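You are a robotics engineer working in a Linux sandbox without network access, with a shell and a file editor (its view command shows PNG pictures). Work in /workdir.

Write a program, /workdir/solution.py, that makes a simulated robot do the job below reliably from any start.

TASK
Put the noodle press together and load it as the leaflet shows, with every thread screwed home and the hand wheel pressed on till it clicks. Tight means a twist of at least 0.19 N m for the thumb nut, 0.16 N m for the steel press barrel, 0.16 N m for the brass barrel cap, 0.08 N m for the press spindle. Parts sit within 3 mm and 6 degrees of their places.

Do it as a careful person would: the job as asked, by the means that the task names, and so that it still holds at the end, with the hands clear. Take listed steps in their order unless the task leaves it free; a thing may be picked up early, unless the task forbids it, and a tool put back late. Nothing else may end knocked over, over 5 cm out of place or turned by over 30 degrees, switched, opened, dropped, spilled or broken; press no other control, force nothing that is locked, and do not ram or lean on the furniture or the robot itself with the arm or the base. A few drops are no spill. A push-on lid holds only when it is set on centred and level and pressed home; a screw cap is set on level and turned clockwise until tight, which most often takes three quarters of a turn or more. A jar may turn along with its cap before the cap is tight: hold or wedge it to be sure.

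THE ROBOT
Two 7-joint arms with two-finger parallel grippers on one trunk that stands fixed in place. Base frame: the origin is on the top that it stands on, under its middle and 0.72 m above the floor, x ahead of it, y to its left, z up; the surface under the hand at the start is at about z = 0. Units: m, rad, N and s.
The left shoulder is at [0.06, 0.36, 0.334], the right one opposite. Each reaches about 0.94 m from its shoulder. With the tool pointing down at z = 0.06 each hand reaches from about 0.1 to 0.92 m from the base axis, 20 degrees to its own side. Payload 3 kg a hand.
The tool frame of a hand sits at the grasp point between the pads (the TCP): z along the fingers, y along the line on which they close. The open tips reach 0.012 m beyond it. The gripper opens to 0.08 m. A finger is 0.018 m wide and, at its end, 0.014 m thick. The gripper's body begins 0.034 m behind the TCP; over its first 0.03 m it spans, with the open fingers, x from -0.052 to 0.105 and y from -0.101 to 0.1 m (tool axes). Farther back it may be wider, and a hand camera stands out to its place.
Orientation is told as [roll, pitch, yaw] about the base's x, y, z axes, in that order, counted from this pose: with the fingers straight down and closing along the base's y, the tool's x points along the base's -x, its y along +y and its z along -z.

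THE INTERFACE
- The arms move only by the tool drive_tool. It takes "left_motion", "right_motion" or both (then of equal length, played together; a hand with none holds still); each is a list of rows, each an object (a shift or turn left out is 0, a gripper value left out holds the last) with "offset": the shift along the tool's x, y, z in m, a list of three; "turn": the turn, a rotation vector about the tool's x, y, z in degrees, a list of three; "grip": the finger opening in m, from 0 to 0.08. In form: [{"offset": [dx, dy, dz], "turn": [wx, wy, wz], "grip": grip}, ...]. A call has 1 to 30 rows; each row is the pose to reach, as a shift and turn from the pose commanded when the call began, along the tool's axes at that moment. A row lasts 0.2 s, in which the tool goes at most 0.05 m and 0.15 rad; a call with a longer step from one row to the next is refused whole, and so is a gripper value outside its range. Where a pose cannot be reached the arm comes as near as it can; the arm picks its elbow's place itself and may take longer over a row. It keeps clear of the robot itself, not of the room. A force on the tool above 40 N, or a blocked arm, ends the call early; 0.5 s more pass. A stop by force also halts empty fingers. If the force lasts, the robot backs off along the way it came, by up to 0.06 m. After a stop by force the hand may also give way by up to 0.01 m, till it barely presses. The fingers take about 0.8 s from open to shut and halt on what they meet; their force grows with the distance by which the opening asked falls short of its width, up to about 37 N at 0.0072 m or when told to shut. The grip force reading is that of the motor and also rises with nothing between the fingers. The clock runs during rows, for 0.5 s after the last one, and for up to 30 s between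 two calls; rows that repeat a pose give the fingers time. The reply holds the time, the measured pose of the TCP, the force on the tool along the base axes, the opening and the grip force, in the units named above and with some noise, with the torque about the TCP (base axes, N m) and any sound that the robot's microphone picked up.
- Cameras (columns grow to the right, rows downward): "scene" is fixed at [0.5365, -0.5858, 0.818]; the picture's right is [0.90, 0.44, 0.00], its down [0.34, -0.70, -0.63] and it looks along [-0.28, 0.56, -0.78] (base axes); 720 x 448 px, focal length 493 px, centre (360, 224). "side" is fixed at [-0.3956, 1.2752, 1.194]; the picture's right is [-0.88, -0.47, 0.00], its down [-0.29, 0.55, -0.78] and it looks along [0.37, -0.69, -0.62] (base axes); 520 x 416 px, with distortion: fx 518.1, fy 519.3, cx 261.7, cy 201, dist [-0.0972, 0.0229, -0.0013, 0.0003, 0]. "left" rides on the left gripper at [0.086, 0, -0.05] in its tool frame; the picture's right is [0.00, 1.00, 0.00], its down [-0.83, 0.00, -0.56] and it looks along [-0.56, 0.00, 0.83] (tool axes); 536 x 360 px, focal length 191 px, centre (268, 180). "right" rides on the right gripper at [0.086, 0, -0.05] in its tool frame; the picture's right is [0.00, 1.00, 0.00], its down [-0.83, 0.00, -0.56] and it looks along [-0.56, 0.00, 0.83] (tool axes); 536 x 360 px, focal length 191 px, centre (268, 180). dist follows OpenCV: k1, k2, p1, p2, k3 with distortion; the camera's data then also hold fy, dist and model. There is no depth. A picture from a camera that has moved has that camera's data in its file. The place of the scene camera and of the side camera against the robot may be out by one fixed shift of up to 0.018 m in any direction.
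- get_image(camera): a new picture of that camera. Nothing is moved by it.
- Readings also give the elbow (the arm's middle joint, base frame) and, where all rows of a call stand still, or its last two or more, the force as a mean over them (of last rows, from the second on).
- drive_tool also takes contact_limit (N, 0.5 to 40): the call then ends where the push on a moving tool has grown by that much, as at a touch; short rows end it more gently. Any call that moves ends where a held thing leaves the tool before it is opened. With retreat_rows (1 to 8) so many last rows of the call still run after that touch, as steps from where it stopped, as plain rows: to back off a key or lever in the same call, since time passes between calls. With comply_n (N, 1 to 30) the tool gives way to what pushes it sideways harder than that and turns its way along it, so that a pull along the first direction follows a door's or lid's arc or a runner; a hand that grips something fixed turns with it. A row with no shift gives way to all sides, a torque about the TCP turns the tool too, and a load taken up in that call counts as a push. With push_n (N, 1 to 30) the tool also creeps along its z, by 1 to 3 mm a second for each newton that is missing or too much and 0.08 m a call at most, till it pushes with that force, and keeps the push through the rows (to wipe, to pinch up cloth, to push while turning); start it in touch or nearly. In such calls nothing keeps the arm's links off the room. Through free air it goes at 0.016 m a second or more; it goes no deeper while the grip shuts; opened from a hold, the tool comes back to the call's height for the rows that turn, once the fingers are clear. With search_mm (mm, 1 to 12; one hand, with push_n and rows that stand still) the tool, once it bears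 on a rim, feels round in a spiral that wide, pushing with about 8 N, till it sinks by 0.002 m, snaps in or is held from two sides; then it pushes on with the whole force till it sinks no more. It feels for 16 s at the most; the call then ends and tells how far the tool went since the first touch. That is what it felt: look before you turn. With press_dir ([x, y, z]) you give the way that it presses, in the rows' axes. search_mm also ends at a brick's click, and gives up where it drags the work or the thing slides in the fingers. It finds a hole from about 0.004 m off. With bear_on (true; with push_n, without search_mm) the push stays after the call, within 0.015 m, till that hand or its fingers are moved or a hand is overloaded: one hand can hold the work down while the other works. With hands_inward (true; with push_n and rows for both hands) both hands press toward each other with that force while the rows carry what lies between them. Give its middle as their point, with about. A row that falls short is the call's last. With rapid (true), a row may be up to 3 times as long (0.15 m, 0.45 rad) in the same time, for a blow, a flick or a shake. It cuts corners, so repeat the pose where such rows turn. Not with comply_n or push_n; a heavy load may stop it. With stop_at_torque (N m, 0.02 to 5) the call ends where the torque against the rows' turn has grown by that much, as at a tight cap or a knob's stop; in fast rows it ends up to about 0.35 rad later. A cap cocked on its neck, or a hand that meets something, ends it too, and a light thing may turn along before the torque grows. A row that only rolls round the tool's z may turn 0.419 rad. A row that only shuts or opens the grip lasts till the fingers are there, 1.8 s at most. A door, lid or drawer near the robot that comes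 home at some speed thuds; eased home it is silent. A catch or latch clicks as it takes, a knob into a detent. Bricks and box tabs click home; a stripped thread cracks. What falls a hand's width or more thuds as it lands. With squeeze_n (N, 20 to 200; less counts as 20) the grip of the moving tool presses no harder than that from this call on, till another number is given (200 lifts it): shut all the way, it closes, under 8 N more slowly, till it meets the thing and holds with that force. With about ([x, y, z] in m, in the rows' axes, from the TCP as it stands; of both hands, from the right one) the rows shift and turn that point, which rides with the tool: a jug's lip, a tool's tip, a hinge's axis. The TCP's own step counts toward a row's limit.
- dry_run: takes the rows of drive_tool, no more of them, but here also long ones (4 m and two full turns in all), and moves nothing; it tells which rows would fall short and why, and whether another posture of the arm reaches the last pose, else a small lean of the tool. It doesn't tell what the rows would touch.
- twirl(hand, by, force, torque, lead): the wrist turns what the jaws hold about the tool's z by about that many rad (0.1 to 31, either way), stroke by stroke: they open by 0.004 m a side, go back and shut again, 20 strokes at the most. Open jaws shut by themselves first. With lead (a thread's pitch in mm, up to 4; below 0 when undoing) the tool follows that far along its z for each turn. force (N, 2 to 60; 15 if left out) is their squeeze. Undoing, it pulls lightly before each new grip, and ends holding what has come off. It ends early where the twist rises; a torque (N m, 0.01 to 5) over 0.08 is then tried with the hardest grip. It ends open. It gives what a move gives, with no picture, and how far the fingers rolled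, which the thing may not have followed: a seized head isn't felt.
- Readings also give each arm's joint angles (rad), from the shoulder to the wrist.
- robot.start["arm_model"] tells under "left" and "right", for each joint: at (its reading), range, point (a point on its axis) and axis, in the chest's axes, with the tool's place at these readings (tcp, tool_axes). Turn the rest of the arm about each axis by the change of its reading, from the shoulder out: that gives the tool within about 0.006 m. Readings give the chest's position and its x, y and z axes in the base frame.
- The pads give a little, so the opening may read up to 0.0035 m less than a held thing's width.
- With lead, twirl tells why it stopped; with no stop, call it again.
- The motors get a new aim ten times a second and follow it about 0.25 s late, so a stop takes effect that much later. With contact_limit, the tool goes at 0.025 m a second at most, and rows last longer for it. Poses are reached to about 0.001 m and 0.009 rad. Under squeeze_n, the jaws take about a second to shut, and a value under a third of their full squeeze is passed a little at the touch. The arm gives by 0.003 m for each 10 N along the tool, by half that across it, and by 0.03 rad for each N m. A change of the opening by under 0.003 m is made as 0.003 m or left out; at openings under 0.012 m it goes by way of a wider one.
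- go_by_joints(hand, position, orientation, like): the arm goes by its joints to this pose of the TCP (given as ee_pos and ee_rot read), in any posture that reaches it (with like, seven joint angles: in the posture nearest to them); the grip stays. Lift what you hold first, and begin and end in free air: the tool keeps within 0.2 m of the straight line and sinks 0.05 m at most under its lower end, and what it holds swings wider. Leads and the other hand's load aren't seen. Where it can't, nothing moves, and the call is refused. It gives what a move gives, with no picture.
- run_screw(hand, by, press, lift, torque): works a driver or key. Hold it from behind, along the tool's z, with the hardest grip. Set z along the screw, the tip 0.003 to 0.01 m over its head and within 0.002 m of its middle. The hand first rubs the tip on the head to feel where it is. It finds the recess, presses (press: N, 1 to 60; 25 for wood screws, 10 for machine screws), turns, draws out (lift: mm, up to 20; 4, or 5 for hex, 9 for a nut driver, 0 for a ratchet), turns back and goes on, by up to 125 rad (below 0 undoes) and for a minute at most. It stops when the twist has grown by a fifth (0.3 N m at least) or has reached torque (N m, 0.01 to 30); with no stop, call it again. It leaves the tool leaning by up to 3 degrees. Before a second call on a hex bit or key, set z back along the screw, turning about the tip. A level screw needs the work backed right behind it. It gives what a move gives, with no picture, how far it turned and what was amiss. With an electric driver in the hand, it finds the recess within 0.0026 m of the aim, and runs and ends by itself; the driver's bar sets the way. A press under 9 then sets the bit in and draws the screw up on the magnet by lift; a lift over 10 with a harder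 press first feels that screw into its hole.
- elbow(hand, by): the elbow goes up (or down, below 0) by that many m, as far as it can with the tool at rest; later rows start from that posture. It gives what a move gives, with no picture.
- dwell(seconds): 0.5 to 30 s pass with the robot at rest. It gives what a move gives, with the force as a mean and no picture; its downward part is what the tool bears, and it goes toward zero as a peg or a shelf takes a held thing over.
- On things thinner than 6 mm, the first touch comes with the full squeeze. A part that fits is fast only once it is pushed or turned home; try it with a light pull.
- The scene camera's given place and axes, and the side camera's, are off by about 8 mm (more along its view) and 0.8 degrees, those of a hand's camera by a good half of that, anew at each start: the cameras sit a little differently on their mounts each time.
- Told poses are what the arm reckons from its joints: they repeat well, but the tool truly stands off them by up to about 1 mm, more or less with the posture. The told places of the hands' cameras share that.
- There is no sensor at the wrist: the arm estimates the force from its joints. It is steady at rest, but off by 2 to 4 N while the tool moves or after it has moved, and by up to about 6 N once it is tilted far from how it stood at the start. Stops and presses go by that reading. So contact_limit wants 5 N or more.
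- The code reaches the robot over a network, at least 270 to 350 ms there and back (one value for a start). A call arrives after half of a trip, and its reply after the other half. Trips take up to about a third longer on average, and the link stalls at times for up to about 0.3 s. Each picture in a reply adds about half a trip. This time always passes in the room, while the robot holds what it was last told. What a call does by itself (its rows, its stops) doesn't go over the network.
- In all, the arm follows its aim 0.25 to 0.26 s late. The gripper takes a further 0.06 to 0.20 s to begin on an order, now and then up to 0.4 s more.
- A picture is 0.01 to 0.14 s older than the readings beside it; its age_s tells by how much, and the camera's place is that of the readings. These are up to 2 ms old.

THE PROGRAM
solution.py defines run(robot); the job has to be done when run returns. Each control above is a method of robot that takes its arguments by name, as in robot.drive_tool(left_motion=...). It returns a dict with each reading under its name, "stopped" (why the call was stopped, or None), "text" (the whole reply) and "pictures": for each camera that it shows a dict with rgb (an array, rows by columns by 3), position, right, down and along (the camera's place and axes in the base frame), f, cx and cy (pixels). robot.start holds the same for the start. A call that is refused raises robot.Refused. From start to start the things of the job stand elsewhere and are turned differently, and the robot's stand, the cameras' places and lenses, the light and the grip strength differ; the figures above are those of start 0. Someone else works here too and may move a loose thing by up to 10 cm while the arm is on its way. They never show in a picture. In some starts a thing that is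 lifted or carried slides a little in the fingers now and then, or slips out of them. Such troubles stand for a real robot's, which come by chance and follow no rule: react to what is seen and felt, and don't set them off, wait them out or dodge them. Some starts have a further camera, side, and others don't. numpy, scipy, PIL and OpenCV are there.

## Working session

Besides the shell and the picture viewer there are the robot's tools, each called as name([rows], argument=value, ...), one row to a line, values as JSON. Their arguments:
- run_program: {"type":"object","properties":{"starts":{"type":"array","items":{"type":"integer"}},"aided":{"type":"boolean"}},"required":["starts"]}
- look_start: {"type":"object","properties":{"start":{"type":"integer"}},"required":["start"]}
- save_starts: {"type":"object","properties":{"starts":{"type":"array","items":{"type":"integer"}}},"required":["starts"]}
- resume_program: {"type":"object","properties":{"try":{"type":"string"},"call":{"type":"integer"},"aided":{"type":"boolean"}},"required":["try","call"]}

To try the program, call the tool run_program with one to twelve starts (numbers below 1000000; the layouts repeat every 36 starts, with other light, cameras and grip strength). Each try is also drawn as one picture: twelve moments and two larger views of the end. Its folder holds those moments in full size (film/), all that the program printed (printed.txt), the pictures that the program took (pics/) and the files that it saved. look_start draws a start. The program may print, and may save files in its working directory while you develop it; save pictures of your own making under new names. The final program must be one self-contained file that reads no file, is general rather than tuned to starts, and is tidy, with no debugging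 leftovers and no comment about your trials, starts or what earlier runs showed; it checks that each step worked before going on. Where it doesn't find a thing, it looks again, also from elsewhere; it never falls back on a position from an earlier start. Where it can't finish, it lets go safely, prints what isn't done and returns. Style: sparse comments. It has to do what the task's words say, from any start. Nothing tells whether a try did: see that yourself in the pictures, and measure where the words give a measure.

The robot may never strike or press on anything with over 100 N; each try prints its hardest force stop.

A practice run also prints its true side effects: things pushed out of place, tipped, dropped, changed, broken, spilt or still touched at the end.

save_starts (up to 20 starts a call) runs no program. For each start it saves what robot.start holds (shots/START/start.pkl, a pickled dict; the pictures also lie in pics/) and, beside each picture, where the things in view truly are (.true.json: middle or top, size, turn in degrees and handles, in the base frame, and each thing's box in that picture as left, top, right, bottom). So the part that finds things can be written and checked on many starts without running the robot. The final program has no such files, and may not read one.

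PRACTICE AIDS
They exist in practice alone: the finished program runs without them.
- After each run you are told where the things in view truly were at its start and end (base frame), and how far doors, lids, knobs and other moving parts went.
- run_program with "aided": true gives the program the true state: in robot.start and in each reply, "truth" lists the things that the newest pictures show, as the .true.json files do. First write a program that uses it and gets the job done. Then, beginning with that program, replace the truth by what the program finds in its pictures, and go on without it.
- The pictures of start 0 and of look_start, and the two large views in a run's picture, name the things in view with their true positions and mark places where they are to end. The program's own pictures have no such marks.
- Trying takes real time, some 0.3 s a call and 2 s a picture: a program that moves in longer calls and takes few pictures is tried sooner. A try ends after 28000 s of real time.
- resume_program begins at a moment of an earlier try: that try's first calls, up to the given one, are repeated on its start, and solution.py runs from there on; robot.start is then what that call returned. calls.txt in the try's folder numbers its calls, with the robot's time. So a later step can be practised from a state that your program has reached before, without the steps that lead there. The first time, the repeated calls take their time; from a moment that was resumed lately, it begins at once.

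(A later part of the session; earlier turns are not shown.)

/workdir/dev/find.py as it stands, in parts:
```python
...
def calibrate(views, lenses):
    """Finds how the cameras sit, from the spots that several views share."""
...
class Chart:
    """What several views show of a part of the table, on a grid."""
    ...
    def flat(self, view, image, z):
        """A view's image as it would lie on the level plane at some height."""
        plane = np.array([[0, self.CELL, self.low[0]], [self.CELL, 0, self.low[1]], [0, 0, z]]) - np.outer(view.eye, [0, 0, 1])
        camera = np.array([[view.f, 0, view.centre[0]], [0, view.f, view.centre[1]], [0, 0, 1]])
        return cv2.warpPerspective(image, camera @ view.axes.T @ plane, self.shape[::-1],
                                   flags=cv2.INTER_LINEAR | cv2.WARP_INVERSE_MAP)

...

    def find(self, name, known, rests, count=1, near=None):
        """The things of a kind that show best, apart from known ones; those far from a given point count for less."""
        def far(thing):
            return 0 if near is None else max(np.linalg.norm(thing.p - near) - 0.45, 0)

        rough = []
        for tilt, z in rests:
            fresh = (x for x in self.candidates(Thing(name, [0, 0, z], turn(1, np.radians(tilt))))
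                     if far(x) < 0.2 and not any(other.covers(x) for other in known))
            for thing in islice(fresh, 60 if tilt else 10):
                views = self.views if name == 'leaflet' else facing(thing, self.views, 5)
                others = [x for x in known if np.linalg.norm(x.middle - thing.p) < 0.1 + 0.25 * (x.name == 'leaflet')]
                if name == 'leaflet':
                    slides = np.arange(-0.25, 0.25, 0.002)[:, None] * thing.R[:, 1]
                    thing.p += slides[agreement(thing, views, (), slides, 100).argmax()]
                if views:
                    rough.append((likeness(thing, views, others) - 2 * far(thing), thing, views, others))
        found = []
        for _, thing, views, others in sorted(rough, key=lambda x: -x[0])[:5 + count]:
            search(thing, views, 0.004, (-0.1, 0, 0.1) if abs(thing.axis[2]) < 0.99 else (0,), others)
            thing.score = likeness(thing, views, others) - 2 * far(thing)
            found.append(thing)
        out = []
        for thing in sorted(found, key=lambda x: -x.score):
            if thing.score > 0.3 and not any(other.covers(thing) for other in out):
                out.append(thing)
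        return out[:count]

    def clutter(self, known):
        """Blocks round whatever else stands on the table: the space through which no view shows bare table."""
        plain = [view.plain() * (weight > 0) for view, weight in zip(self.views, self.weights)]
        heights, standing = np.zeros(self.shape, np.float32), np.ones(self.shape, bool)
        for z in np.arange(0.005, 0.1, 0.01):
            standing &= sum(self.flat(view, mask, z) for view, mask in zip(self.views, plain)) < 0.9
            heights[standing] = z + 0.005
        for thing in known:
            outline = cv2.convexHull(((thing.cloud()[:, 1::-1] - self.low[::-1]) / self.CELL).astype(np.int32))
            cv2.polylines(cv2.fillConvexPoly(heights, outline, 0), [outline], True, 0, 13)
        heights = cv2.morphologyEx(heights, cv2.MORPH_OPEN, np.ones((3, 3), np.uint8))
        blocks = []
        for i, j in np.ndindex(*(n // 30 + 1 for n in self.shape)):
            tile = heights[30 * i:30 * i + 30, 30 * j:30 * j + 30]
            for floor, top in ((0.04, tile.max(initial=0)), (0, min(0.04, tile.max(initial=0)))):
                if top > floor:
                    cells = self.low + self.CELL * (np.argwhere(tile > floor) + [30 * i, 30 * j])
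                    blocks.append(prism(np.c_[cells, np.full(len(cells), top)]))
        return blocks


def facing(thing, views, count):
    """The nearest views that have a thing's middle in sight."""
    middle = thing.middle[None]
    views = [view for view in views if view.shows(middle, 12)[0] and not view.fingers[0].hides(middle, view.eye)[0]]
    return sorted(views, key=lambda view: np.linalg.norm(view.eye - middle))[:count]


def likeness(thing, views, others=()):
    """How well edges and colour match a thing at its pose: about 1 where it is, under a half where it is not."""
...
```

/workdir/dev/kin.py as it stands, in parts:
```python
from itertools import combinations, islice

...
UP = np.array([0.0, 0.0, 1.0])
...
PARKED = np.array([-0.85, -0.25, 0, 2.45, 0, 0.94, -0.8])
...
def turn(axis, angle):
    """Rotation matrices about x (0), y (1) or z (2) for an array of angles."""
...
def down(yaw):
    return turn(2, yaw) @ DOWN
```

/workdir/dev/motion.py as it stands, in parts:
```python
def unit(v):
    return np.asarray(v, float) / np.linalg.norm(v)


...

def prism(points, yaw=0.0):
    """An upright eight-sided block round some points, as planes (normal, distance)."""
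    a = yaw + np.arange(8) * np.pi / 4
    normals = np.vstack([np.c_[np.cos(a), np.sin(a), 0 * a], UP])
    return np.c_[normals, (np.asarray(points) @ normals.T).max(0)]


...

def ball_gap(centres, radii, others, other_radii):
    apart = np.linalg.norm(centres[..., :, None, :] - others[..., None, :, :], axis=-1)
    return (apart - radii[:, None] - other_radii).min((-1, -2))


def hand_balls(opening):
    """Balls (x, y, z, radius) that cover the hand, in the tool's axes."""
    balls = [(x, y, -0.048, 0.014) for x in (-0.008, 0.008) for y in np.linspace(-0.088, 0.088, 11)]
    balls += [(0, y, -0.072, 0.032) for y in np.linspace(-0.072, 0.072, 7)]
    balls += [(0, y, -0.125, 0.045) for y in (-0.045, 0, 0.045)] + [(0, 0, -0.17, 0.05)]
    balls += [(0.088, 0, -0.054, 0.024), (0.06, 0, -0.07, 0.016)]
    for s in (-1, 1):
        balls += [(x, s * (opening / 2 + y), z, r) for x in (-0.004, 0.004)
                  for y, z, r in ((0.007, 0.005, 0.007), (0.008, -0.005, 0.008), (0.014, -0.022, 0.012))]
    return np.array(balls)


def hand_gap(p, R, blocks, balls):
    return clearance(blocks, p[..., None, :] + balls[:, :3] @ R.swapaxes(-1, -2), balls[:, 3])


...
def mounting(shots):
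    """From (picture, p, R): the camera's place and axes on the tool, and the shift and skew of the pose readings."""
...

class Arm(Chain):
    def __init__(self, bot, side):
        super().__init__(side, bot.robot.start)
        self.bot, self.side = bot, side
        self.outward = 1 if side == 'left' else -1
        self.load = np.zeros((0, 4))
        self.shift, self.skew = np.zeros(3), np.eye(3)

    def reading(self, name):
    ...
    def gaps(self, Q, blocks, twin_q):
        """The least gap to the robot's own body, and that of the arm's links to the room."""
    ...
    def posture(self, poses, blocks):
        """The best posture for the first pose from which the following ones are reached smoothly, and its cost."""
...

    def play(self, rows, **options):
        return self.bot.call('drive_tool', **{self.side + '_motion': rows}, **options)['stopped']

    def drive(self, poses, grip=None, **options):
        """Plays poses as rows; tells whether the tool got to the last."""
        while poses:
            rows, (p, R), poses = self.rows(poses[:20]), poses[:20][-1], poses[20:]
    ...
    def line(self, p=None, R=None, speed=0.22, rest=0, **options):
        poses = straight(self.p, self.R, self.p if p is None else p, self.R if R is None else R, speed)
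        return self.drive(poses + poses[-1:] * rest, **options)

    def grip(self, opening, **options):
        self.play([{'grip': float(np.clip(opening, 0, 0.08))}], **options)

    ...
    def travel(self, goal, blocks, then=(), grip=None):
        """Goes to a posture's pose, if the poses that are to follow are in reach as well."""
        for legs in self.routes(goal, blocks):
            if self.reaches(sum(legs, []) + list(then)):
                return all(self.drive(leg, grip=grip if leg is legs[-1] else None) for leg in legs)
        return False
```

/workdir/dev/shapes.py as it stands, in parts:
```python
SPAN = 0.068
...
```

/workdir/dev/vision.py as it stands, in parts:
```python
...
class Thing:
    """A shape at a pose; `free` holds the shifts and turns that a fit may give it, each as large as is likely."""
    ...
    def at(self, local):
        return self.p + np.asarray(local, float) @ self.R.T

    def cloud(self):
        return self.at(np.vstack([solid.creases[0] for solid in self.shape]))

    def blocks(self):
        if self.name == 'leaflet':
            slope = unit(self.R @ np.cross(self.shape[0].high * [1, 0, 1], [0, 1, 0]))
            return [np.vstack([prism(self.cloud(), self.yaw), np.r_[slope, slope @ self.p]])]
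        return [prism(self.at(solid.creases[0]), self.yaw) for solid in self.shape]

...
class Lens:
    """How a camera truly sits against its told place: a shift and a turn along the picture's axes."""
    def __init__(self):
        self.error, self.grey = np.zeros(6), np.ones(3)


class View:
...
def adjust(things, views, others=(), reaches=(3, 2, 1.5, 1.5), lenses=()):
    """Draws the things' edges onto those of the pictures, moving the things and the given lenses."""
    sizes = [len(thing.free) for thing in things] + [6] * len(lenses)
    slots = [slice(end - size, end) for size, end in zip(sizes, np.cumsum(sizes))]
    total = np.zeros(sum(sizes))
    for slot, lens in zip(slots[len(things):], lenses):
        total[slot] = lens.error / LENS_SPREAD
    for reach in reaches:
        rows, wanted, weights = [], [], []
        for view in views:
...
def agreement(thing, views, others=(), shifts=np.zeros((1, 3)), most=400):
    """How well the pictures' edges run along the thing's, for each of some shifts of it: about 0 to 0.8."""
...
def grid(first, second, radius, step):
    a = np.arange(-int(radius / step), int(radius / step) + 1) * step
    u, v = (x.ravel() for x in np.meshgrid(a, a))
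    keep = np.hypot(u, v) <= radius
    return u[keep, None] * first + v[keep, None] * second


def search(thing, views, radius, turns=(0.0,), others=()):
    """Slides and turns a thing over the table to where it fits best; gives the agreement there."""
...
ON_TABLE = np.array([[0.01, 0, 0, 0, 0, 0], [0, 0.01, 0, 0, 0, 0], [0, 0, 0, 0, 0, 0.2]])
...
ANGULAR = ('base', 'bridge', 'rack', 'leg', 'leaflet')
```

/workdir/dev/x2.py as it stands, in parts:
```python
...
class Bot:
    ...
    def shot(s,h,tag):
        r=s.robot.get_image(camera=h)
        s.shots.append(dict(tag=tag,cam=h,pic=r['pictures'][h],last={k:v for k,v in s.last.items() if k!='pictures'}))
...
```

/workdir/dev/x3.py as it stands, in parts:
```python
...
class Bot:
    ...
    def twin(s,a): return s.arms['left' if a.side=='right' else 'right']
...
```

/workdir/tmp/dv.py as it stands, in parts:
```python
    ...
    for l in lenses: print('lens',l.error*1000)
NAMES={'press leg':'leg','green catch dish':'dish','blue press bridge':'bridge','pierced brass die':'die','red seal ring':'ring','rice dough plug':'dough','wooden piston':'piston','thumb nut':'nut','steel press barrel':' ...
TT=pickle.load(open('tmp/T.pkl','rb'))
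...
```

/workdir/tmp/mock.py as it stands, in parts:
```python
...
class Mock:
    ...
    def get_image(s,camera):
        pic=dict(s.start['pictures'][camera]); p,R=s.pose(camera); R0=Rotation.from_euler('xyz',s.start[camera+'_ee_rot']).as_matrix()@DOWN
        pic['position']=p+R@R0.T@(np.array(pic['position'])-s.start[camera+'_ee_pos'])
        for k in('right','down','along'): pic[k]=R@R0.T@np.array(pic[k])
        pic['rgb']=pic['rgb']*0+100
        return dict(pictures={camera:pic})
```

View /workdir/tmp/a.png

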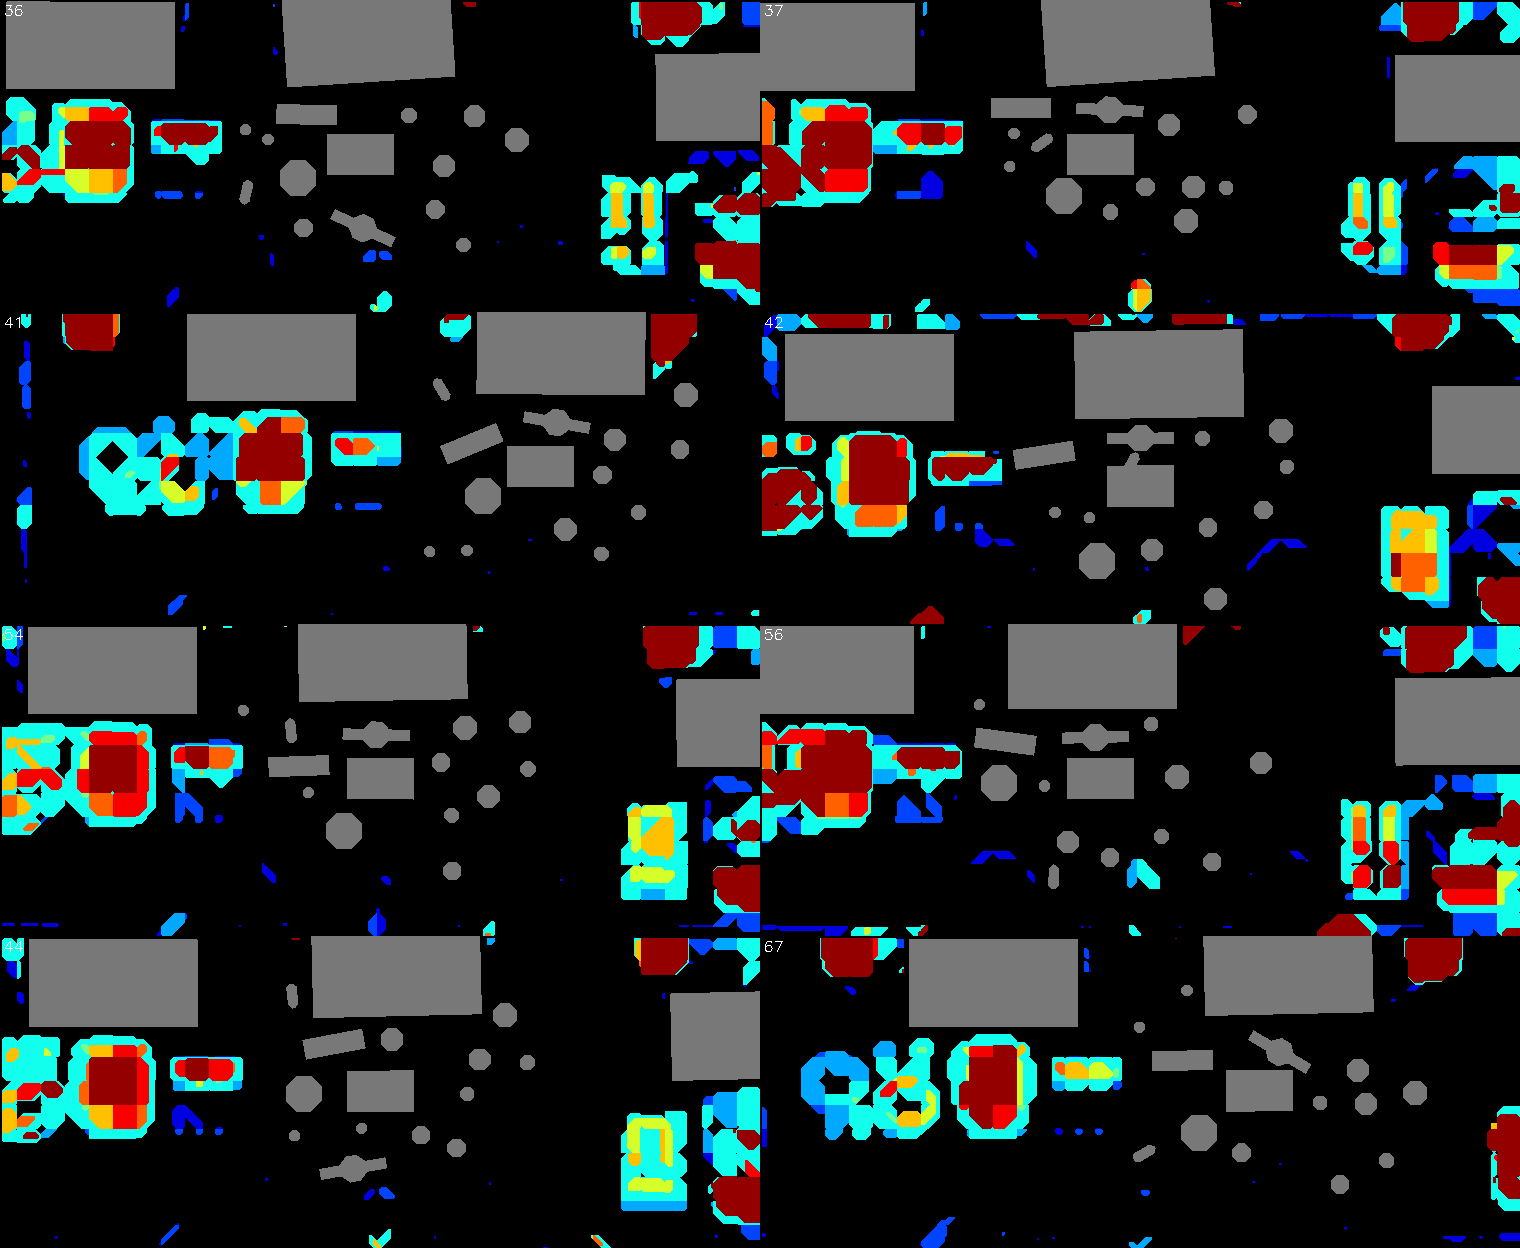

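```bash
cd /workdir
python - <<'E'
s=open('dev/motion.py').read()
a=s.index("def prism("); b=s.index("def ball_gap(")
s=s[:a]+'''def block(*planes):
    """A convex block as ten planes (normal, distance)."""
    return np.resize(np.array(planes, float), (10, 4))


def prism(points, yaw=0.0, *cuts):
    """An upright eight-sided block round some points."""
    a = yaw + np.arange(8) * np.pi / 4
    normals = np.vstack([np.c_[np.cos(a), np.sin(a), 0 * a], UP])
    return block(*np.c_[normals, (np.asarray(points) @ normals.T).max(0)], *cuts)


def clearance(blocks, centres, radii):
    """The least gap between convex blocks and each set of balls, up to 0.06."""
    gap, blocks = np.full(centres.shape[:-2], 0.06), np.reshape(blocks, (-1, 10, 4))
    low, high = centres.reshape(-1, 3).min(0), centres.reshape(-1, 3).max(0)
    least = (blocks[..., :3] @ (high + low) - abs(blocks[..., :3]) @ (high - low)) / 2 - blocks[..., 3]
    for planes in blocks[least.max(1) < 0.06 + np.max(radii)]:
        distance = (centres @ planes[:, :3].T - planes[:, 3]).max(-1) - radii
        gap = np.minimum(gap, distance.min(-1))
    return gap


'''+s[b:]
s=s.replace("    balls += [(0.088, 0, -0.054, 0.024), (0.06, 0, -0.07, 0.016)]","    balls += [(0.088, 0, -0.054, 0.024), (0.06, 0, -0.07, 0.016), (-0.032, 0, -0.054, 0.02)]")
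s=s.replace('''        self.load = np.zeros((0, 4))
        self.shift, self.skew = np.zeros(3), np.eye(3)
''','''        self.shift, self.skew, self.mount, self.lens = np.zeros(3), np.eye(3), None, Lens()
        self.held, self.hold, self.load, self.failures = None, None, np.zeros((0, 4)), 0
''')
s=s.replace('''    def play(self, rows, **options):
        return self.bot.call('drive_tool', **{self.side + '_motion': rows}, **options)['stopped']
''','''    def play(self, rows, **options):
        stopped = self.bot.call('drive_tool', **{self.side + '_motion': rows}, **options)['stopped']
        if stopped and self.held and 'contact' not in stopped and 'force' not in stopped:
            raise Setback(f'the {self.side} hand stopped: {stopped}')
        return stopped
''')
s=s.replace('''    def grip(self, opening, **options):''','''    def move(self, *pose, **options):
        if not self.line(*pose, **options):
            raise Setback(f'the {self.side} hand did not get where it was sent')

    def grip(self, opening, **options):''')
s=s.replace('''                return all(self.drive(leg, grip=grip if leg is legs[-1] else None) for leg in legs)
        return False
''','''                if not all(self.drive(leg, grip=grip if leg is legs[-1] else None) for leg in legs):
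                    raise Setback(f'the {self.side} arm was held up on its way')
                return True
        return False
''')
s=s.replace('''class Arm(Chain):''','''class Setback(Exception):
    pass


class Arm(Chain):''')
open('dev/motion.py','w').write(s)

s=open('dev/vision.py').read()
s=s.replace("[np.vstack([prism(self.cloud(), self.yaw), np.r_[slope, slope @ self.p]])]","[prism(self.cloud(), self.yaw, np.r_[slope, slope @ self.p])]")
open('dev/vision.py','w').write(s)

s=open('dev/find.py').read()
a=s.index("    def clutter("); b=s.index("def facing(")
s=s[:a]+'''    def clutter(self, known):
        """Blocks round whatever else stands on the table: the space through which no view shows bare table."""
        plain = [cv2.erode(view.plain(), np.ones((2, 2))) * (weight > 0) for view, weight in zip(self.views, self.weights)]
        standing, blocks = np.ones(self.shape, np.uint8), []
        for thing in known:
            outline = cv2.convexHull(((thing.cloud()[:, 1::-1] - self.low[::-1]) / self.CELL).astype(np.int32))
            cv2.polylines(cv2.fillConvexPoly(standing, outline, 0), [outline], True, 0, 13)
        for levels, top in (((0.005, 0.012), 0.035), ((0.022, 0.032, 0.042), 0.1)):
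            for z in levels:
                standing &= sum(self.flat(view, mask, z) for view, mask in zip(self.views, plain)) < 0.9
            standing = cv2.morphologyEx(standing, cv2.MORPH_OPEN, np.ones((3, 3), np.uint8))
            for i, j in np.ndindex(*(n // 30 + 1 for n in self.shape)):
                cells = np.argwhere(standing[30 * i:30 * i + 30, 30 * j:30 * j + 30]) + [30 * i, 30 * j]
                if len(cells):
                    blocks.append(prism(np.c_[self.low + self.CELL * cells, np.full(len(cells), top)]))
        return blocks


'''+s[b:]
s=s.replace("if thing.score > 0.3 and not","if thing.score > (0.6 if name == 'leaflet' else 0.5) and not")
open('dev/find.py','w').write(s)
E
cat > dev/job.py <<'E'


# For each part: the height and width at which it is gripped; the heights of its foot above what carries it when it
# first can touch, when it is let go and when it is home; and for a thread its pitch in mm and the twist to give it.
Part = namedtuple('Part', 'title grip width support entry stop home pitch twist', defaults=(0, 0))
PARTS = {
    'dish': Part('catch dish', 0.0285, 0.003, 'base', 0.0132, 0.01, 0.01),
    'leg': Part('leg', 0.057, 0.014, 'base', 0.03, 0.01, 0.01),
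    'bridge': Part('bridge', 0.0145, 0.064, 'base', 0.0955, 0.074, 0.074),
    'nut': Part('thumb nut', 0.0145, 0.026, 'bridge', 0.0215, 0.0175, 0.0095, 1.25, 0.28),
    'die': Part('die', 0.0145, 0.044, 'bridge', 0.0195, 0.0175, 0.0095),
    'ring': Part('seal ring', 0.0145, 0.044, 'bridge', 0.0195, 0.018, 0.0178),
    'barrel': Part('barrel', 0.052, 0.045, 'bridge', 0.0195, 0.0166, 0.012, 1.5, 0.26),
    'dough': Part('dough', 0.034, 0.034, 'barrel', 0.064, 0.045, 0.0065),
    'piston': Part('piston', 0.0265, 0.016, 'barrel', 0.064, 0.052, 0.04),
    'cap': Part('barrel cap', 0.0145, 0.054, 'barrel', 0.064, 0.0583, 0.0542, 1.5, 0.26),
    'spindle': Part('spindle', 0.046, 0.024, 'cap', 0.026, 0.0203, 0.0105, 2.5, 0.13),
    'wheel': Part('hand wheel', 0.0145, 0.053, 'cap', 0.0695, 0.06, 0.0581),
}
STEPS = (('dish', 0), ('leg', -1), ('leg', 1), ('bridge', 0), ('nut', -1), ('nut', 1), ('die', 0), ('ring', 0),
         ('barrel', 0), ('dough', 0), ('piston', 0), ('cap', 0), ('spindle', 0), ('wheel', 0))
SOFT = {'ring': (0.042,), 'dough': (0.035, 0.032)}
LYING = {'spindle': ((80, 0.0056), (97, 0.018))}
CIRCLE = np.arange(24) * np.pi / 12
FLOOR = block([0, 0, 1, 0])
FIXTURES = [block([-1, 0, 0, -0.74]), prism([[-0.112, -0.03, 0.1], [-0.112, 0.03, 0], [0.052, -0.03, 0], [0.052, 0.03, 0]]),
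            prism([[x, y, 0.055] for x in (-0.055, 0.035) for y in (-0.045, 0.045)])]
UNSEEN = [block([0, 0, 1, 0.11]), block([0, 0, 1, 0.25], [-0.74, 0, 0.67, -0.318]), block([-1, 0, 0, -0.78])]
SURVEY = ((-0.9, 0.36, 0.24, 0, 0.45), (-0.1, 0.36, 0.24, 0, 0.45), (0.7, 0.36, 0.24, 0, 0.45), (1.3, 0.36, 0.24, 0, 0.45),
          (1.1, 0.42, 0.24, 3, 0), (0.6, 0.46, 0.26, 3, 0), (-0.2, 0.42, 0.26, 3, 0), (-0.9, 0.42, 0.24, 1.5, 0.2))


class Bench:
    """The robot and what it knows of the table."""

    def __init__(self, robot):
        self.robot, self.last, self.sounds = robot, robot.start, ''
        self.arms = [Arm(self, side) for side in ('left', 'right')]
        self.room, self.things, self.active = UNSEEN, [], None

    def call(self, name, **arguments):
        try:
            self.last = getattr(self.robot, name)(**arguments)
        except self.robot.Refused as refusal:
            raise Setback(f'{name} was refused: {refusal}') from None
        self.sounds += ''.join(line for line in self.last['text'].split('\n') if line.startswith('heard'))
        return self.last

    def ask(self, name, **arguments):
        return getattr(self.robot, name)(**arguments)['text']

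    def picture(self, arm):
        return self.robot.get_image(camera=arm.side)['pictures'][arm.side]

    def look(self, arm):
        return View(self.picture(arm), arm.lens, arm.mount, arm.opening)

    def named(self, name):
        return next(thing for thing in self.things if thing.name == name)

    def around(self, thing):
        return [x for x in self.things if x is not thing and np.linalg.norm(x.middle - thing.middle) < 0.15 + 0.2 * (x.name == 'leaflet')]

    def blocks(self, *skipped):
        skipped += tuple(arm.held for arm in self.arms)
        return np.array(self.room + [b for thing in self.things if thing not in skipped for b in thing.blocks()])

    def park(self, arm):
        if np.linalg.norm(arm.p - arm.poses(PARKED)[0][0]) > 0.01 and not arm.travel(PARKED, [*self.blocks(), FLOOR]):
            raise Setback(f'the {arm.side} arm has no way to its rest')

    def rank(self, arm, options, blocks, opening):
        """(cost, posture, poses) for those lists of poses that the arm can go through with the hand clear."""
        balls, out = hand_balls(opening), []
        for poses in options:
            p, R = (np.array(x) for x in zip(*poses))
            gap = min(hand_gap(p, R, blocks, balls).min(), 4 * hand_gap(p, R, [FLOOR], balls[balls[:, 2] < -0.03]).min() - 0.01)
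            q, cost = arm.posture(poses, blocks) if gap > 0.0005 else (None, None)
            if q is not None:
                out.append((cost + 3 * max(0, 1 - gap / 0.02) ** 2 + arm.failures, q, poses))
        return sorted(out, key=lambda option: option[0])

    def go(self, arm, ranked, grip=None):
        """Takes the hand to the first pose of the best option that proves to be in reach; gives that option's poses."""
        self.park(arm.twin)
        self.active = arm
        for _, q, poses in sorted(ranked, key=lambda option: option[0] + 0.15 * abs(option[1] - arm.q).max())[:8]:
            if arm.travel(q, [*self.blocks(), FLOOR], poses[1:], grip):
                return poses
        arm.failures += 2
        raise Setback(f'the {arm.side} arm found no way')

    def sight(self, arm, rolls=1):
        """Views from where the hand is, and from there with the hand rolled round its own axis."""
        p, R, q = arm.p, arm.R, arm.q
        arm.line(rest=1)
        views, sides, balls = [self.look(arm)], set(), np.vstack([hand_balls(arm.opening), arm.load])
        for angle in (1.6, -1.6, 1.1, -1.1, 0.7, -0.7):
            Q = q + np.linspace(0, -arm.outward * angle, 9)[:, None] * np.eye(7)[6]
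            if len(sides) < rolls and (angle > 0) not in sides and arm.low[6] + 0.2 < Q[-1, 6] < arm.high[6] - 0.2 \
                    and arm.gaps(Q, [], arm.twin.q)[0].min() > 0.015 and hand_gap(*arm.poses(Q), [*self.blocks(), FLOOR], balls).min() > 0.008:
                sides.add(angle > 0)
                arm.roll(angle)
                views.append(self.look(arm))
                arm.roll(-angle)
        arm.move(p, R) if sides else None
        return views

    def survey(self):
        """Views of the whole table from both hands."""
        room, self.room, views = self.room, UNSEEN, []
        for arm in self.arms:
            self.park(arm.twin)
            shots = []
            for swing, radius, z, roll, tilt in SURVEY:
                way = -arm.outward * swing
                pose = arm.shoulder * [1, 1, 0] + [radius * np.cos(way), radius * np.sin(way), z], down(way - arm.outward * roll) @ turn(1, tilt)
                q, _ = arm.posture([pose], self.blocks())
                if q is not None and arm.travel(q, self.blocks(), grip=0.08):
                    arm.line(rest=1)
                    shots.append((self.picture(arm), arm.p, arm.R))
            if arm.mount is None:
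                arm.mount, arm.shift, arm.skew = mounting(shots)
                arm.lens.grey = np.median([shot[0]['rgb'][:240:8, ::8] for shot in shots], axis=(0, 1, 2))
            views += [View(shot[0], arm.lens, arm.mount) for shot in shots]
            self.active = arm
        self.room = room
        return views

    def explore(self):
        """Finds the base plate, the leaflets, the parts and the room that other things take up."""
        for arm in self.arms:
            arm.line(np.r_[min(arm.p[0], 0.58) if arm.p[2] > 0.29 else arm.p[0], arm.p[1], max(arm.p[2], 0.37)])
        for arm in sorted(self.arms, key=lambda arm: -arm.outward * arm.p[1]):
            self.park(arm)
        views, lenses = self.survey(), [arm.lens for arm in self.arms]
        calibrate(views, lenses)
        chart = Chart(views, (-0.08, -0.95), (0.7, 0.95))
        things = chart.find('base', [])
        if not things:
            raise Setback('the base plate was not found')
        base = things[0]
        things += chart.find('leaflet', things, count=4)
        for name in ('rack', 'bridge', 'dish', 'ring', 'cap', 'die', 'nut', 'wheel', 'piston', 'dough', 'barrel', 'spindle'):
            things += chart.find(name, things, LYING.get(name, STANDING), 1 + (name == 'nut'), base.p)
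            if name in ('dish', 'barrel'):
                adjust([x for x in things if x.name != 'leaflet'], views, lenses=lenses)
        things += self.legs(things, views)
        chart = Chart(views, (-0.08, base.p[1] - 0.62), (0.7, base.p[1] + 0.62))
        beyond = [block([0, 0, 1, 0.11], [0, -side, 0, -0.62 - side * base.p[1]]) for side in (-1, 1)]
        self.things, self.room = things, FIXTURES + beyond + chart.clutter(things)

    def legs(self, things, views):
        """The legs that stand in the sockets of the rack."""
        legs = [Thing('leg', rack.at([x, 0, 0.005]), rack.R) for rack in things if rack.name == 'rack' for x in (-0.05, 0, 0.05)]
        for leg in legs:
            leg.score = agreement(leg, facing(leg, views, 6), [x for x in things if x.name == 'rack'])[0]
        return sorted(legs, key=lambda leg: -leg.score)[:2]

    def tune(self, arm):
        """Measures the camera's place on the hand more finely, from close above the base plate."""
        base, views = self.named('base'), []
        options = [[(base.p + z * UP, down(yaw)) for z in (0.15, 0.075)] for yaw in CIRCLE]
        ranked = [(cost + abs(q[6] + 0.8), q, poses) for cost, q, poses in self.rank(arm, options, self.blocks(), 0.08)]
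        for pose in self.go(arm, ranked, 0.08):
            arm.move(*pose)
            views += self.sight(arm, 2)
        near = [x for x in self.things if x.name not in ('leaflet', 'spindle') and np.linalg.norm(x.p - base.p) < 0.3]
        adjust(near, views, [x for x in self.things if x.name in ('leaflet', 'barrel')], (4, 3, 2, 1.5, 1.5), [arm.lens])
        arm.lens.tuned = True

    def refit(self, thing, views, radius=0.004, tips=False):
        """Corrects a thing's pose from views of it; gives its likeness there."""
        others, lying = self.around(thing), abs(thing.axis[2]) < 0.9
        if radius:
            thing.free = ON_TABLE if lying or thing.name in ANGULAR else ON_TABLE[:2]
            search(thing, views, radius, np.arange(-0.4, 0.41, 0.05) if lying else np.arange(-3, 4) * 0.03 if thing.name in ANGULAR else (0,), others)
        free = [np.r_[0.003 * axis, 0, 0, 0] for axis in np.eye(3)[:2]] + [np.r_[0, 0, 0.001 * (len(views) > 1) + 1e-5, 0, 0, 0]]
        free += [np.r_[0, 0, 0, 0.05 * UP]] * (lying or thing.name in ANGULAR)
        free += [np.r_[0, 0, 0, 0.03 * unit(np.cross(thing.axis, UP))]] if lying else [np.r_[0, 0, 0, 0.02 * axis] for axis in np.eye(3)[:2]] * tips
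        thing.free = np.array(free)
        adjust([thing], views, others)
        return likeness(thing, views, others)

    def hunt(self, part):
        """Looks for a part round the place where it was last known, and then over the whole table."""
        known, rests = [x for x in self.things if x is not part], LYING.get(part.name, STANDING)
        racked = part.name == 'leg' and part.axis[2] > 0.9 and part.p[2] < 0.008
        if racked:
            known = [x for x in known if x.name != 'rack' and not (x.name == 'leg' and x.p[2] < 0.008)]
        for wide in (part.p[2] < -1, True):
            views, centre = [], part.middle * [1, 1, 0]
            if wide:
                views, low, high = self.survey(), (-0.08, -0.95), (0.7, 0.95)
            else:
                low, high = centre - 0.2, centre + 0.2
                for way in np.arange(4) * np.pi / 2:
                    options = [[(centre + turn(2, way + aside) @ [-reach, 0, 0.24], down(way + aside) @ turn(1, tilt))]
                               for aside in (-0.5, 0, 0.5) for reach, tilt in ((0.03, 0), (0.1, 0), (0.12, 0.45), (0.2, 0.45))]
                    ranked = self.rank(self.active, options, self.blocks(), 0.08)
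                    if ranked:
                        self.go(self.active, ranked, 0.08)
                        views += self.sight(self.active, 0)
            found = Chart(views, low, high).find('rack' if racked else part.name, known, rests, 1, self.named('base').p) if views else []
            if found and racked:
                rack, legs = self.named('rack'), self.legs(found, views)
                rack.p, rack.R = found[0].p, found[0].R
                for leg, seen in zip([x for x in self.things if x.name == 'leg' and x not in known], legs):
                    leg.p, leg.R = seen.p, seen.R
                return
            if found:
                part.p, part.R = found[0].p, found[0].R
                return
        part.p[2] = -9
        raise Setback('it is nowhere to be seen')


def yaws(name):
    return CIRCLE[::{'leg': 6, 'bridge': 12}.get(name, 1)]


def grasps(part, tilts):
    """The hand's poses round a part, for some tilts about the line on which the fingers close."""
    spec, upright = PARTS[part.name], part.axis[2] > 0.9
    for tilt in tilts:
        lowest = 0.001 + 0.0135 * np.cos(tilt) + 0.011 * abs(np.sin(tilt))
        if upright:
            for yaw in yaws(part.name):
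                R = part.R @ down(yaw) @ turn(1, tilt)
                yield part.at([0, 0, max(spec.grip, lowest + 0.012 * (part.name == 'piston'))]) + 0.0425 * R[:, 1] * (part.name == 'dish'), R
        else:
            p = part.at([0, 0, 0.042])
            for flip in (0, np.pi):
                yield np.r_[p[:2], max(p[2], lowest + 0.0015)], down(np.arctan2(part.axis[1], part.axis[0]) + flip) @ turn(1, tilt)


class Job(Bench):
    """Builds the press, one part after another."""

    def __init__(self, robot):
        super().__init__(robot)
        self.done, self.side = [], 0

    def seat(self, part, height):
        """The part as it would stand over its place in the press."""
        support = self.named(PARTS[part.name].support)
        return Thing(part.name, support.at([self.side * SPAN, 0, height]), turn(2, support.yaw))

    def offset(self, part):
        """How far a part is from its home: sideways, upward and in tilt."""
        home = self.seat(part, PARTS[part.name].home)
        return np.linalg.norm((part.p - home.p)[:2]), part.p[2] - home.p[2], np.arccos(min(part.axis[2], 1))

    def placings(self, arm, part, hold, goal):
        """The ranked ways in which a hand with some hold on a part can bring it to a goal."""
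        spec, options, seating = PARTS[part.name], [], goal.p[2] > 0.0075 and goal.axis[2] > 0.9
        for yaw in yaws(part.name) if goal.axis[2] > 0.9 else (0,):
            R = turn(2, yaw) @ goal.R @ hold[1].T
            R = turn(2, np.arctan2(goal.axis[1], goal.axis[0]) - np.arctan2(*(R @ hold[1])[1::-1, 2])) @ R if goal.axis[2] < 0.9 else R
            p = goal.p - R @ hold[0]
            if -R[2, 2] > (0.99 if seating and part.name != 'spindle' else 0.5):
                options.append([(p + (spec.entry - spec.stop + 0.03 if seating else 0.04) * UP, R), (p + 0.003 * UP, R)])
        return self.rank(arm, options, self.blocks(part), min(spec.width + 0.012, 0.08))

    def takings(self, part, goal, tilts):
        """The arm that can best move a part to a goal, with its ranked grasps."""
        best = np.inf, None, []
        for arm in self.arms:
            onward, ranked = {}, []
            options = [[(p + 0.05 * UP, R), (p, R)] for p, R in grasps(part, tilts)]
            for cost, q, poses in self.rank(arm, options, self.blocks(part), min(PARTS[part.name].width + 0.018, 0.08)):
                p, R = poses[1]
                hold = R.T @ (part.p - p), R.T @ part.R
                kind = tuple(np.round(hold[1][:, 2], 2))
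                if kind not in onward:
                    onward[kind] = min([x[0] for x in self.placings(arm, part, hold, goal)], default=np.inf)
                ranked += [(cost + onward[kind] + 1.5 * np.arccos(-R[2, 2].clip(-1, 1)), q, poses)] * bool(onward[kind] < np.inf)
            cost = min([x[0] for x in ranked], default=np.inf) + 0.3 * (arm is not self.active)
            best = min(best, (cost, arm, ranked), key=lambda x: x[0])
        return best

    def spots(self, part):
        """Free places on the table from which the part can go straight to its seat, each with the cost of that."""
        base, spec = self.named('base'), PARTS[part.name]
        points = np.array([(x, y, 0.004) for x in np.arange(0.12, 0.5, 0.02) for y in base.p[1] + np.arange(-0.4, 0.41, 0.02)])
        room = clearance(self.blocks(part), points[:, None], np.ptp(part.cloud(), axis=0)[:2].max() / 2)
        worth = np.minimum(room, 0.045) - 0.1 * np.linalg.norm(points - [0.3, base.p[1] / 3, 0], axis=1)
        worth[(room < 0.012) | (np.linalg.norm(points - part.p, axis=1) < 0.05) & (part not in [arm.held for arm in self.arms])] = -1
        for _ in range(6):
            if worth.max() > -1:
                point = points[worth.argmax()] * [1, 1, 0]
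                worth[np.linalg.norm(points - point, axis=1) < 0.08] = -1
                (tilt, z), *_ = LYING.get(part.name, STANDING)
                for yaw in CIRCLE[::3] if tilt else CIRCLE[:12:4] if part.name in ANGULAR else (0,):
                    goal = Thing(part.name, point + z * UP, turn(2, yaw) @ turn(1, np.radians(tilt)))
                    goal.p[:2] -= (goal.middle - point)[:2]
                    kept, part.p, part.R = (part.p, part.R), goal.p, goal.R
                    cost = self.takings(part, self.seat(part, spec.stop), self.tilts(part))[0]
                    part.p, part.R = kept
                    if cost < np.inf:
                        yield cost, goal

    @staticmethod
    def tilts(part):
        return (0,) if part.axis[2] > 0.9 else (0.65, 0.75, 0.85)

    def take(self, part):
        """Picks a part up so that it can go to its seat, or else to a better place on the table."""
        spec = PARTS[part.name]
        self.goal = self.seat(part, spec.stop)
        cost, arm, ranked = self.takings(part, self.goal, self.tilts(part))
        if cost > 7:
            for later, goal in sorted(self.spots(part), key=lambda x: x[0])[:6]:
                way = self.takings(part, goal, (0, 0.3, -0.3, 0.5, 0.7, 0.85))
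                if max(way[0], later) + 2 < cost:
                    (_, arm, ranked), cost, self.goal = way, max(way[0], later) + 2, goal
                if cost < 7:
                    break
        if not ranked:
            raise Setback('no hand can take it where it lies')
        if not arm.lens.tuned and self.goal.p[2] > 0.0075:
            self.tune(arm)
        p, R = self.approach(arm, part, ranked)
        arm.move(p + 0.02 * UP, R)
        if not arm.line(p, R, speed=0.03, contact_limit=9, rest=1):
            if arm.p[2] > p[2] + 0.003:
                arm.line(arm.p + 0.04 * UP)
                raise Setback('the fingers met something on their way down')
            arm.line(arm.p + 0.001 * UP, R)
        for opening in SOFT.get(part.name, (0,)):
            arm.grip(opening, squeeze_n=200)
        if abs(arm.opening - spec.width + 0.001) > (0.0025 if part.name == 'dish' else 0.005):
            arm.grip(min(spec.width + 0.02, 0.08))
            arm.line(arm.p + 0.05 * UP)
            raise Setback('the fingers did not close on it')
        place = arm.R.T @ (part.p - arm.p)
        arm.carry(part, place * [1, part.name == 'dish', 1], arm.R.T @ part.R)
        arm.move(arm.p + 0.045 * UP, speed=0.08)

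    def approach(self, arm, part, ranked):
        """Goes above a grasp, measures the part from there and gives the grasp anew."""
        opening = min(PARTS[part.name].width + 0.018, 0.08)
        p, R = self.go(arm, ranked, opening)[1]
        arm.line(grip=opening)
        before = Thing(part.name, part.p, part.R)
        views = self.sight(arm)
        if self.refit(part, views, 0.006 if part.axis[2] > 0.9 else 0.015) < 0.5:
            part.p, part.R = before.p, before.R
            self.hunt(part)
            raise Setback('it was not where it had been')
        spin = turn(2, np.arctan2(*(part.R @ before.R.T)[1::-1, 0]))
        pivot = before.R.T @ (p - before.p)
        return part.at(pivot) if part.axis[2] < 0.9 else part.p + spin @ (p - before.p), spin @ R

    def feel(self, arm, views):
        """Measures how the held part sits in the fingers; lets the hand forget it if it is gone."""
        part, view = arm.held, views[0]
        x, y, z = view.R.T
        part.p, part.R = view.p + view.R @ arm.hold[0], view.R @ arm.hold[1]
        shifts = grid(x, z, 0.008, 0.0006)
        slide = shifts[(agreement(part, [view], (), shifts) - 8 * np.linalg.norm(shifts, axis=1)).argmax()]
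        slid = np.linalg.norm(slide) > 0.0016
        part.p = part.p + slide * slid
        shift, swivel = (0.002, 0.02) if slid else (0.0001, 0.002)
        free = [np.r_[shift * x, 0, 0, 0], np.r_[shift * z, 0, 0, 0], np.r_[0.0001 * y, 0, 0, 0], np.r_[0, 0, 0, swivel * y]]
        part.free = np.array(free + [np.r_[0, 0, 0, 0.01 * z]] * (part.name in ('bridge', 'dish')) + [np.r_[0, 0, 0, 0.01 * x]] * (part.name == 'dish'))
        adjust([part], [view])
        score = likeness(part, [view])
        if score < 0.3 and (part.name in SOFT or arm.opening < PARTS[part.name].width - 0.004):
            arm.carry(None)
            self.hunt(part)
            raise Setback('it slipped out of the fingers')
        arm.carry(part, view.R.T @ (part.p - view.p), view.R.T @ part.R)
        return score

    def deliver(self, arm):
        """Brings the held part to its goal and lets go of it there."""
        part, spec, seating = arm.held, PARTS[arm.held.name], self.goal.p[2] > 0.0075
        ranked = self.placings(arm, part, arm.hold, self.goal)
        if not ranked:
            for _, self.goal in self.spots(part):
                ranked, seating = self.placings(arm, part, arm.hold, self.goal), False
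                if ranked:
                    break
        _, R = self.go(arm, ranked)[1]
        views, wanted = self.sight(arm, int(seating)), R @ arm.hold[1]
        self.feel(arm, views)
        if not seating:
            R = wanted @ arm.hold[1].T
            p = self.goal.p - R @ arm.hold[0]
            arm.move(p + 0.006 * UP, R, speed=0.08)
            arm.line(p - 0.001 * UP, R, speed=0.01, contact_limit=6, rest=1)
            return self.release(arm)
        support, before = self.named(spec.support), self.seat(part, 0).yaw
        part.p = part.p + UP
        self.refit(support, views, 0.003)
        R = turn(2, self.seat(part, 0).yaw - before) @ wanted @ arm.hold[1].T
        self.insert(arm, self.seat(part, spec.stop).p - R @ arm.hold[0], R)

    def insert(self, arm, p, R):
        """Lowers the held part into its seat, trying beside the aim where it catches on the rim."""
        part, spec = arm.held, PARTS[arm.held.name]
        depth, along = spec.entry - spec.stop, unit(np.cross(R[:, 1], UP))
        rings = [(0, 0)] + [(r, a) for r, angles in ((1, (0, 6, 3, 9)), (1.9, (0, 6, 2, 8, 4, 10)), (2.9, (0, 6, 3, 9))) for a in angles]
        for radius, angle in rings:
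            aim = p + radius / 1000 * turn(2, angle * np.pi / 6) @ along
            arm.move(aim + (depth + 0.003) * UP, R, speed=0.06, rest=1)
            arm.line(aim - 0.001 * UP * (part.name not in SOFT), R, speed=0.01, contact_limit=6, rest=1)
            if arm.p[2] - p[2] < min(0.55 * depth, 0.003):
                break
            arm.line(np.r_[arm.p[:2], p[2] + depth + 0.003], R, speed=0.04)
        else:
            arm.line(arm.p + 0.03 * UP)
            raise Setback('it would not go in')
        if part.name == 'wheel':
            self.press(arm)
        self.release(arm)

    def press(self, arm):
        for force in (14, 22, 30):
            if 'snap' not in self.sounds and 'click' not in self.sounds:
                arm.play([{}] * 10, push_n=force)
        self.fast = 'snap' in self.sounds or 'click' in self.sounds

    def release(self, arm):
        part = arm.held
        part.p, part.R = arm.p + arm.R @ arm.hold[0], arm.R @ arm.hold[1]
        arm.carry(None)
        arm.grip(min(arm.opening + 0.012, 0.08))
        self.inspect(arm, part)

    def inspect(self, arm, part):
        """Draws the hand back and measures where the part has come to rest."""
        spec, seated = PARTS[part.name], part.p[2] > 0.0075 and part.axis[2] > 0.9
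        arm.line(arm.p - 0.03 * arm.R[:, 2], speed=0.08)
        arm.line(arm.p + (0.06 if part.name == 'dough' else 0.025) * UP, grip=0.08 if part.name != 'dish' else 0.03)
        views = self.sight(arm)
        if seated:
            support = self.named(spec.support)
            self.refit(support, views, 0)
            seat = self.seat(part, spec.home)
            part.p, part.R = seat.p, turn(2, part.yaw)
            heights = np.arange(-0.002, spec.entry - spec.home + 0.003, 0.0005)[:, None] * UP
            part.p = part.p + heights[agreement(part, views, self.around(part), heights).argmax()]
        if self.refit(part, views, 0 if seated else 0.006 if part.axis[2] > 0.9 else 0.02, seated) < 0.4:
            self.hunt(part)

    def fasten(self, part):
        """Takes a part that sits on its thread or peg from above, and screws or presses it down."""
        spec, ranked = PARTS[part.name], {}
        part.R = turn(2, part.yaw)
        options = [[(p + 0.055 * UP, R), (p + 0.001 * UP, R)] for p, R in grasps(part, (0,))]
        for arm in sorted(self.arms, key=lambda arm: arm is not self.active):
            ranked[arm] = self.rank(arm, options, self.blocks(part), spec.width + 0.012)
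        arm = min(ranked, key=lambda arm: (ranked[arm][0][0] if ranked[arm] else np.inf) + 2 * (arm is not self.active))
        p, R = part.at([0, 0, spec.grip + 0.001]), arm.R
        if arm is not self.active or R[2, 2] > -0.998 or np.linalg.norm((arm.p - p)[:2]) > 0.01:
            p, R = self.approach(arm, part, ranked[arm])
        R = down(np.arctan2(-R[1, 0], -R[0, 0]))
        arm.move(p + 0.025 * UP, R, grip=min(spec.width + 0.012, 0.08), rest=3)
        arm.line(p, R, speed=0.03, contact_limit=9, rest=1)
        if part.name == 'wheel':
            arm.grip(0, squeeze_n=200)
            self.press(arm)
            arm.grip(spec.width + 0.012)
        else:
            turns = self.offset(part)[1] / spec.pitch * 2000 * np.pi
            reply = self.call('twirl', hand=arm.side, by=float(np.clip(turns + 6, 6, 31)), force=15, torque=spec.twist, lead=spec.pitch)
            self.tight = self.tight + 1 if 'torque asked for' in (reply['stopped'] or '') else 0
            self.fast = self.tight > 1
        self.inspect(arm, part)

    def build(self, name, side):
        """Works at one part until it is home; tells whether it is."""
        spec, self.side, self.sounds, self.tight = PARTS[name], side, '', 0
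        self.fast = not spec.pitch and name != 'wheel'
        loose = [x for x in self.things if x.name == name and x not in self.done] or [Thing(name, -9 * UP)]
        part, setbacks = min(loose, key=lambda x: np.linalg.norm(x.p - self.seat(x, 0).p)), 0
        self.things += [part] * (part not in self.things)
        for arm in self.arms:
            arm.failures = 0
        for _ in range(30):
            try:
                aside, above, tilt = self.offset(part)
                if self.active.held:
                    self.deliver(self.active)
                elif part.p[2] < -1:
                    self.hunt(part)
                elif aside < 0.0025 and tilt < 0.09 and abs(above) < 0.002 and self.fast:
                    self.done.append(part)
                    return True
                elif aside < 0.0025 and tilt < 0.12 and -0.003 < above < spec.stop - spec.home + 0.002 and not self.fast:
                    self.fasten(part)
                else:
                    self.take(part)
            except Setback as setback:
                print(f'{spec.title}: {setback}')
                setbacks += 1
                if setbacks > 7:
                    break
        return False

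    def finish(self):
        """Sets down whatever is still held and takes both hands away."""
        for arm in sorted(self.arms, key=lambda arm: arm is not self.active):
            try:
                if arm.held:
                    self.goal = Thing(arm.held.name, -9 * UP)
                    self.deliver(arm)
                self.park(arm)
            except Setback as setback:
                print(setback)


def run(robot):
    job, steps = Job(robot), list(STEPS)
    try:
        job.explore()
        while steps and job.build(*steps[0]):
            steps.pop(0)
    except Setback as setback:
        print(setback)
    job.finish()
    print('not done: ' + ', '.join(PARTS[name].title for name, _ in steps) if steps else 'the press is built and loaded')
E
python - <<'E'
s=open('dev/kin.py').read().replace("from itertools","from collections import namedtuple\nfrom itertools"); open('dev/kin.py','w').write(s)
s=open('dev/find.py').read().replace("def find(self, name, known, rests, count=1","def find(self, name, known, rests=STANDING, count=1"); open('dev/find.py','w').write(s)
s=open('dev/shapes.py').read()+"STANDING = ((0, 0),)\n"; open('dev/shapes.py','w').write(s)
s=open('dev/vision.py').read().replace("self.error, self.grey = np.zeros(6), np.ones(3)","self.error, self.grey, self.tuned = np.zeros(6), np.ones(3), False"); open('dev/vision.py','w').write(s)
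s=open('dev/motion.py').read()
s=s.replace('''    def grip(self, opening, **options):''','''    def roll(self, angle):
        count = int(abs(angle) / 0.35) + 1
        if self.play([{'turn': [0, 0, np.degrees(angle) * min(i + 1, count) / count]} for i in range(count + 1)]):
            raise Setback(f'the {self.side} hand could not roll')

    def carry(self, part, *hold):
        """Notes what the hand holds, with its place and axes in the tool's."""
        self.held, self.hold, self.load = part, hold, np.zeros((0, 4))
        if part:
            points = Thing(part.name, *hold).cloud()
            self.load = np.insert(points[::len(points) // 40 + 1], 3, 0.001, axis=1)

    def grip(self, opening, **options):''')
open('dev/motion.py','w').write(s)
E
grep -n "def turn" -A3 dev/kin.py | head -3; grep -rn "heard\|stopped" runs/017_start0/printed.txt | head; grep -h "drive_tool" runs/01[3-7]_start0/printed.txt | cut -c1-150 | sort | uniq -c | sort -rn | head -8
```

```text
19:def turn(axis, angle):
20-    """Rotation matrices about x (0), y (1) or z (2) for an array of angles."""
21-    angle = np.asarray(angle, float)
3:    drive_tool stopped in row 2 (left hand): the force on the tool changed by as much as was asked; the commanded p []
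13:    drive_tool stopped in row 2 (right hand): the force on the tool changed by as much as was asked; the commanded  []
15:    drive_tool stopped in row 3 (right hand): the force on the tool changed by as much as was asked; the commanded  []
40:    drive_tool stopped in row 2 (right hand): the force on the tool changed by as much as was asked; the commanded  []
45:    drive_tool  ['heard: snap']
      5     drive_tool stopped in row 2 (right hand): the force on the tool changed by as much as was asked; the commanded  []
      3     drive_tool stopped in row 1 (right hand): the force on the tool changed by as much as was asked; the commanded  []
      1     drive_tool stopped in row 3 (right hand): the force on the tool changed by as much as was asked; the commanded  []
      1     drive_tool stopped in row 3 (right hand): it sank and bears again, or is held from two sides; the commanded pos ['the right tool went since the fi
      1     drive_tool stopped in row 2 (left hand): the force on the tool changed by as much as was asked; the commanded p []
      1     drive_tool  ['heard: thud']
      1     drive_tool  ['heard: snap']
```

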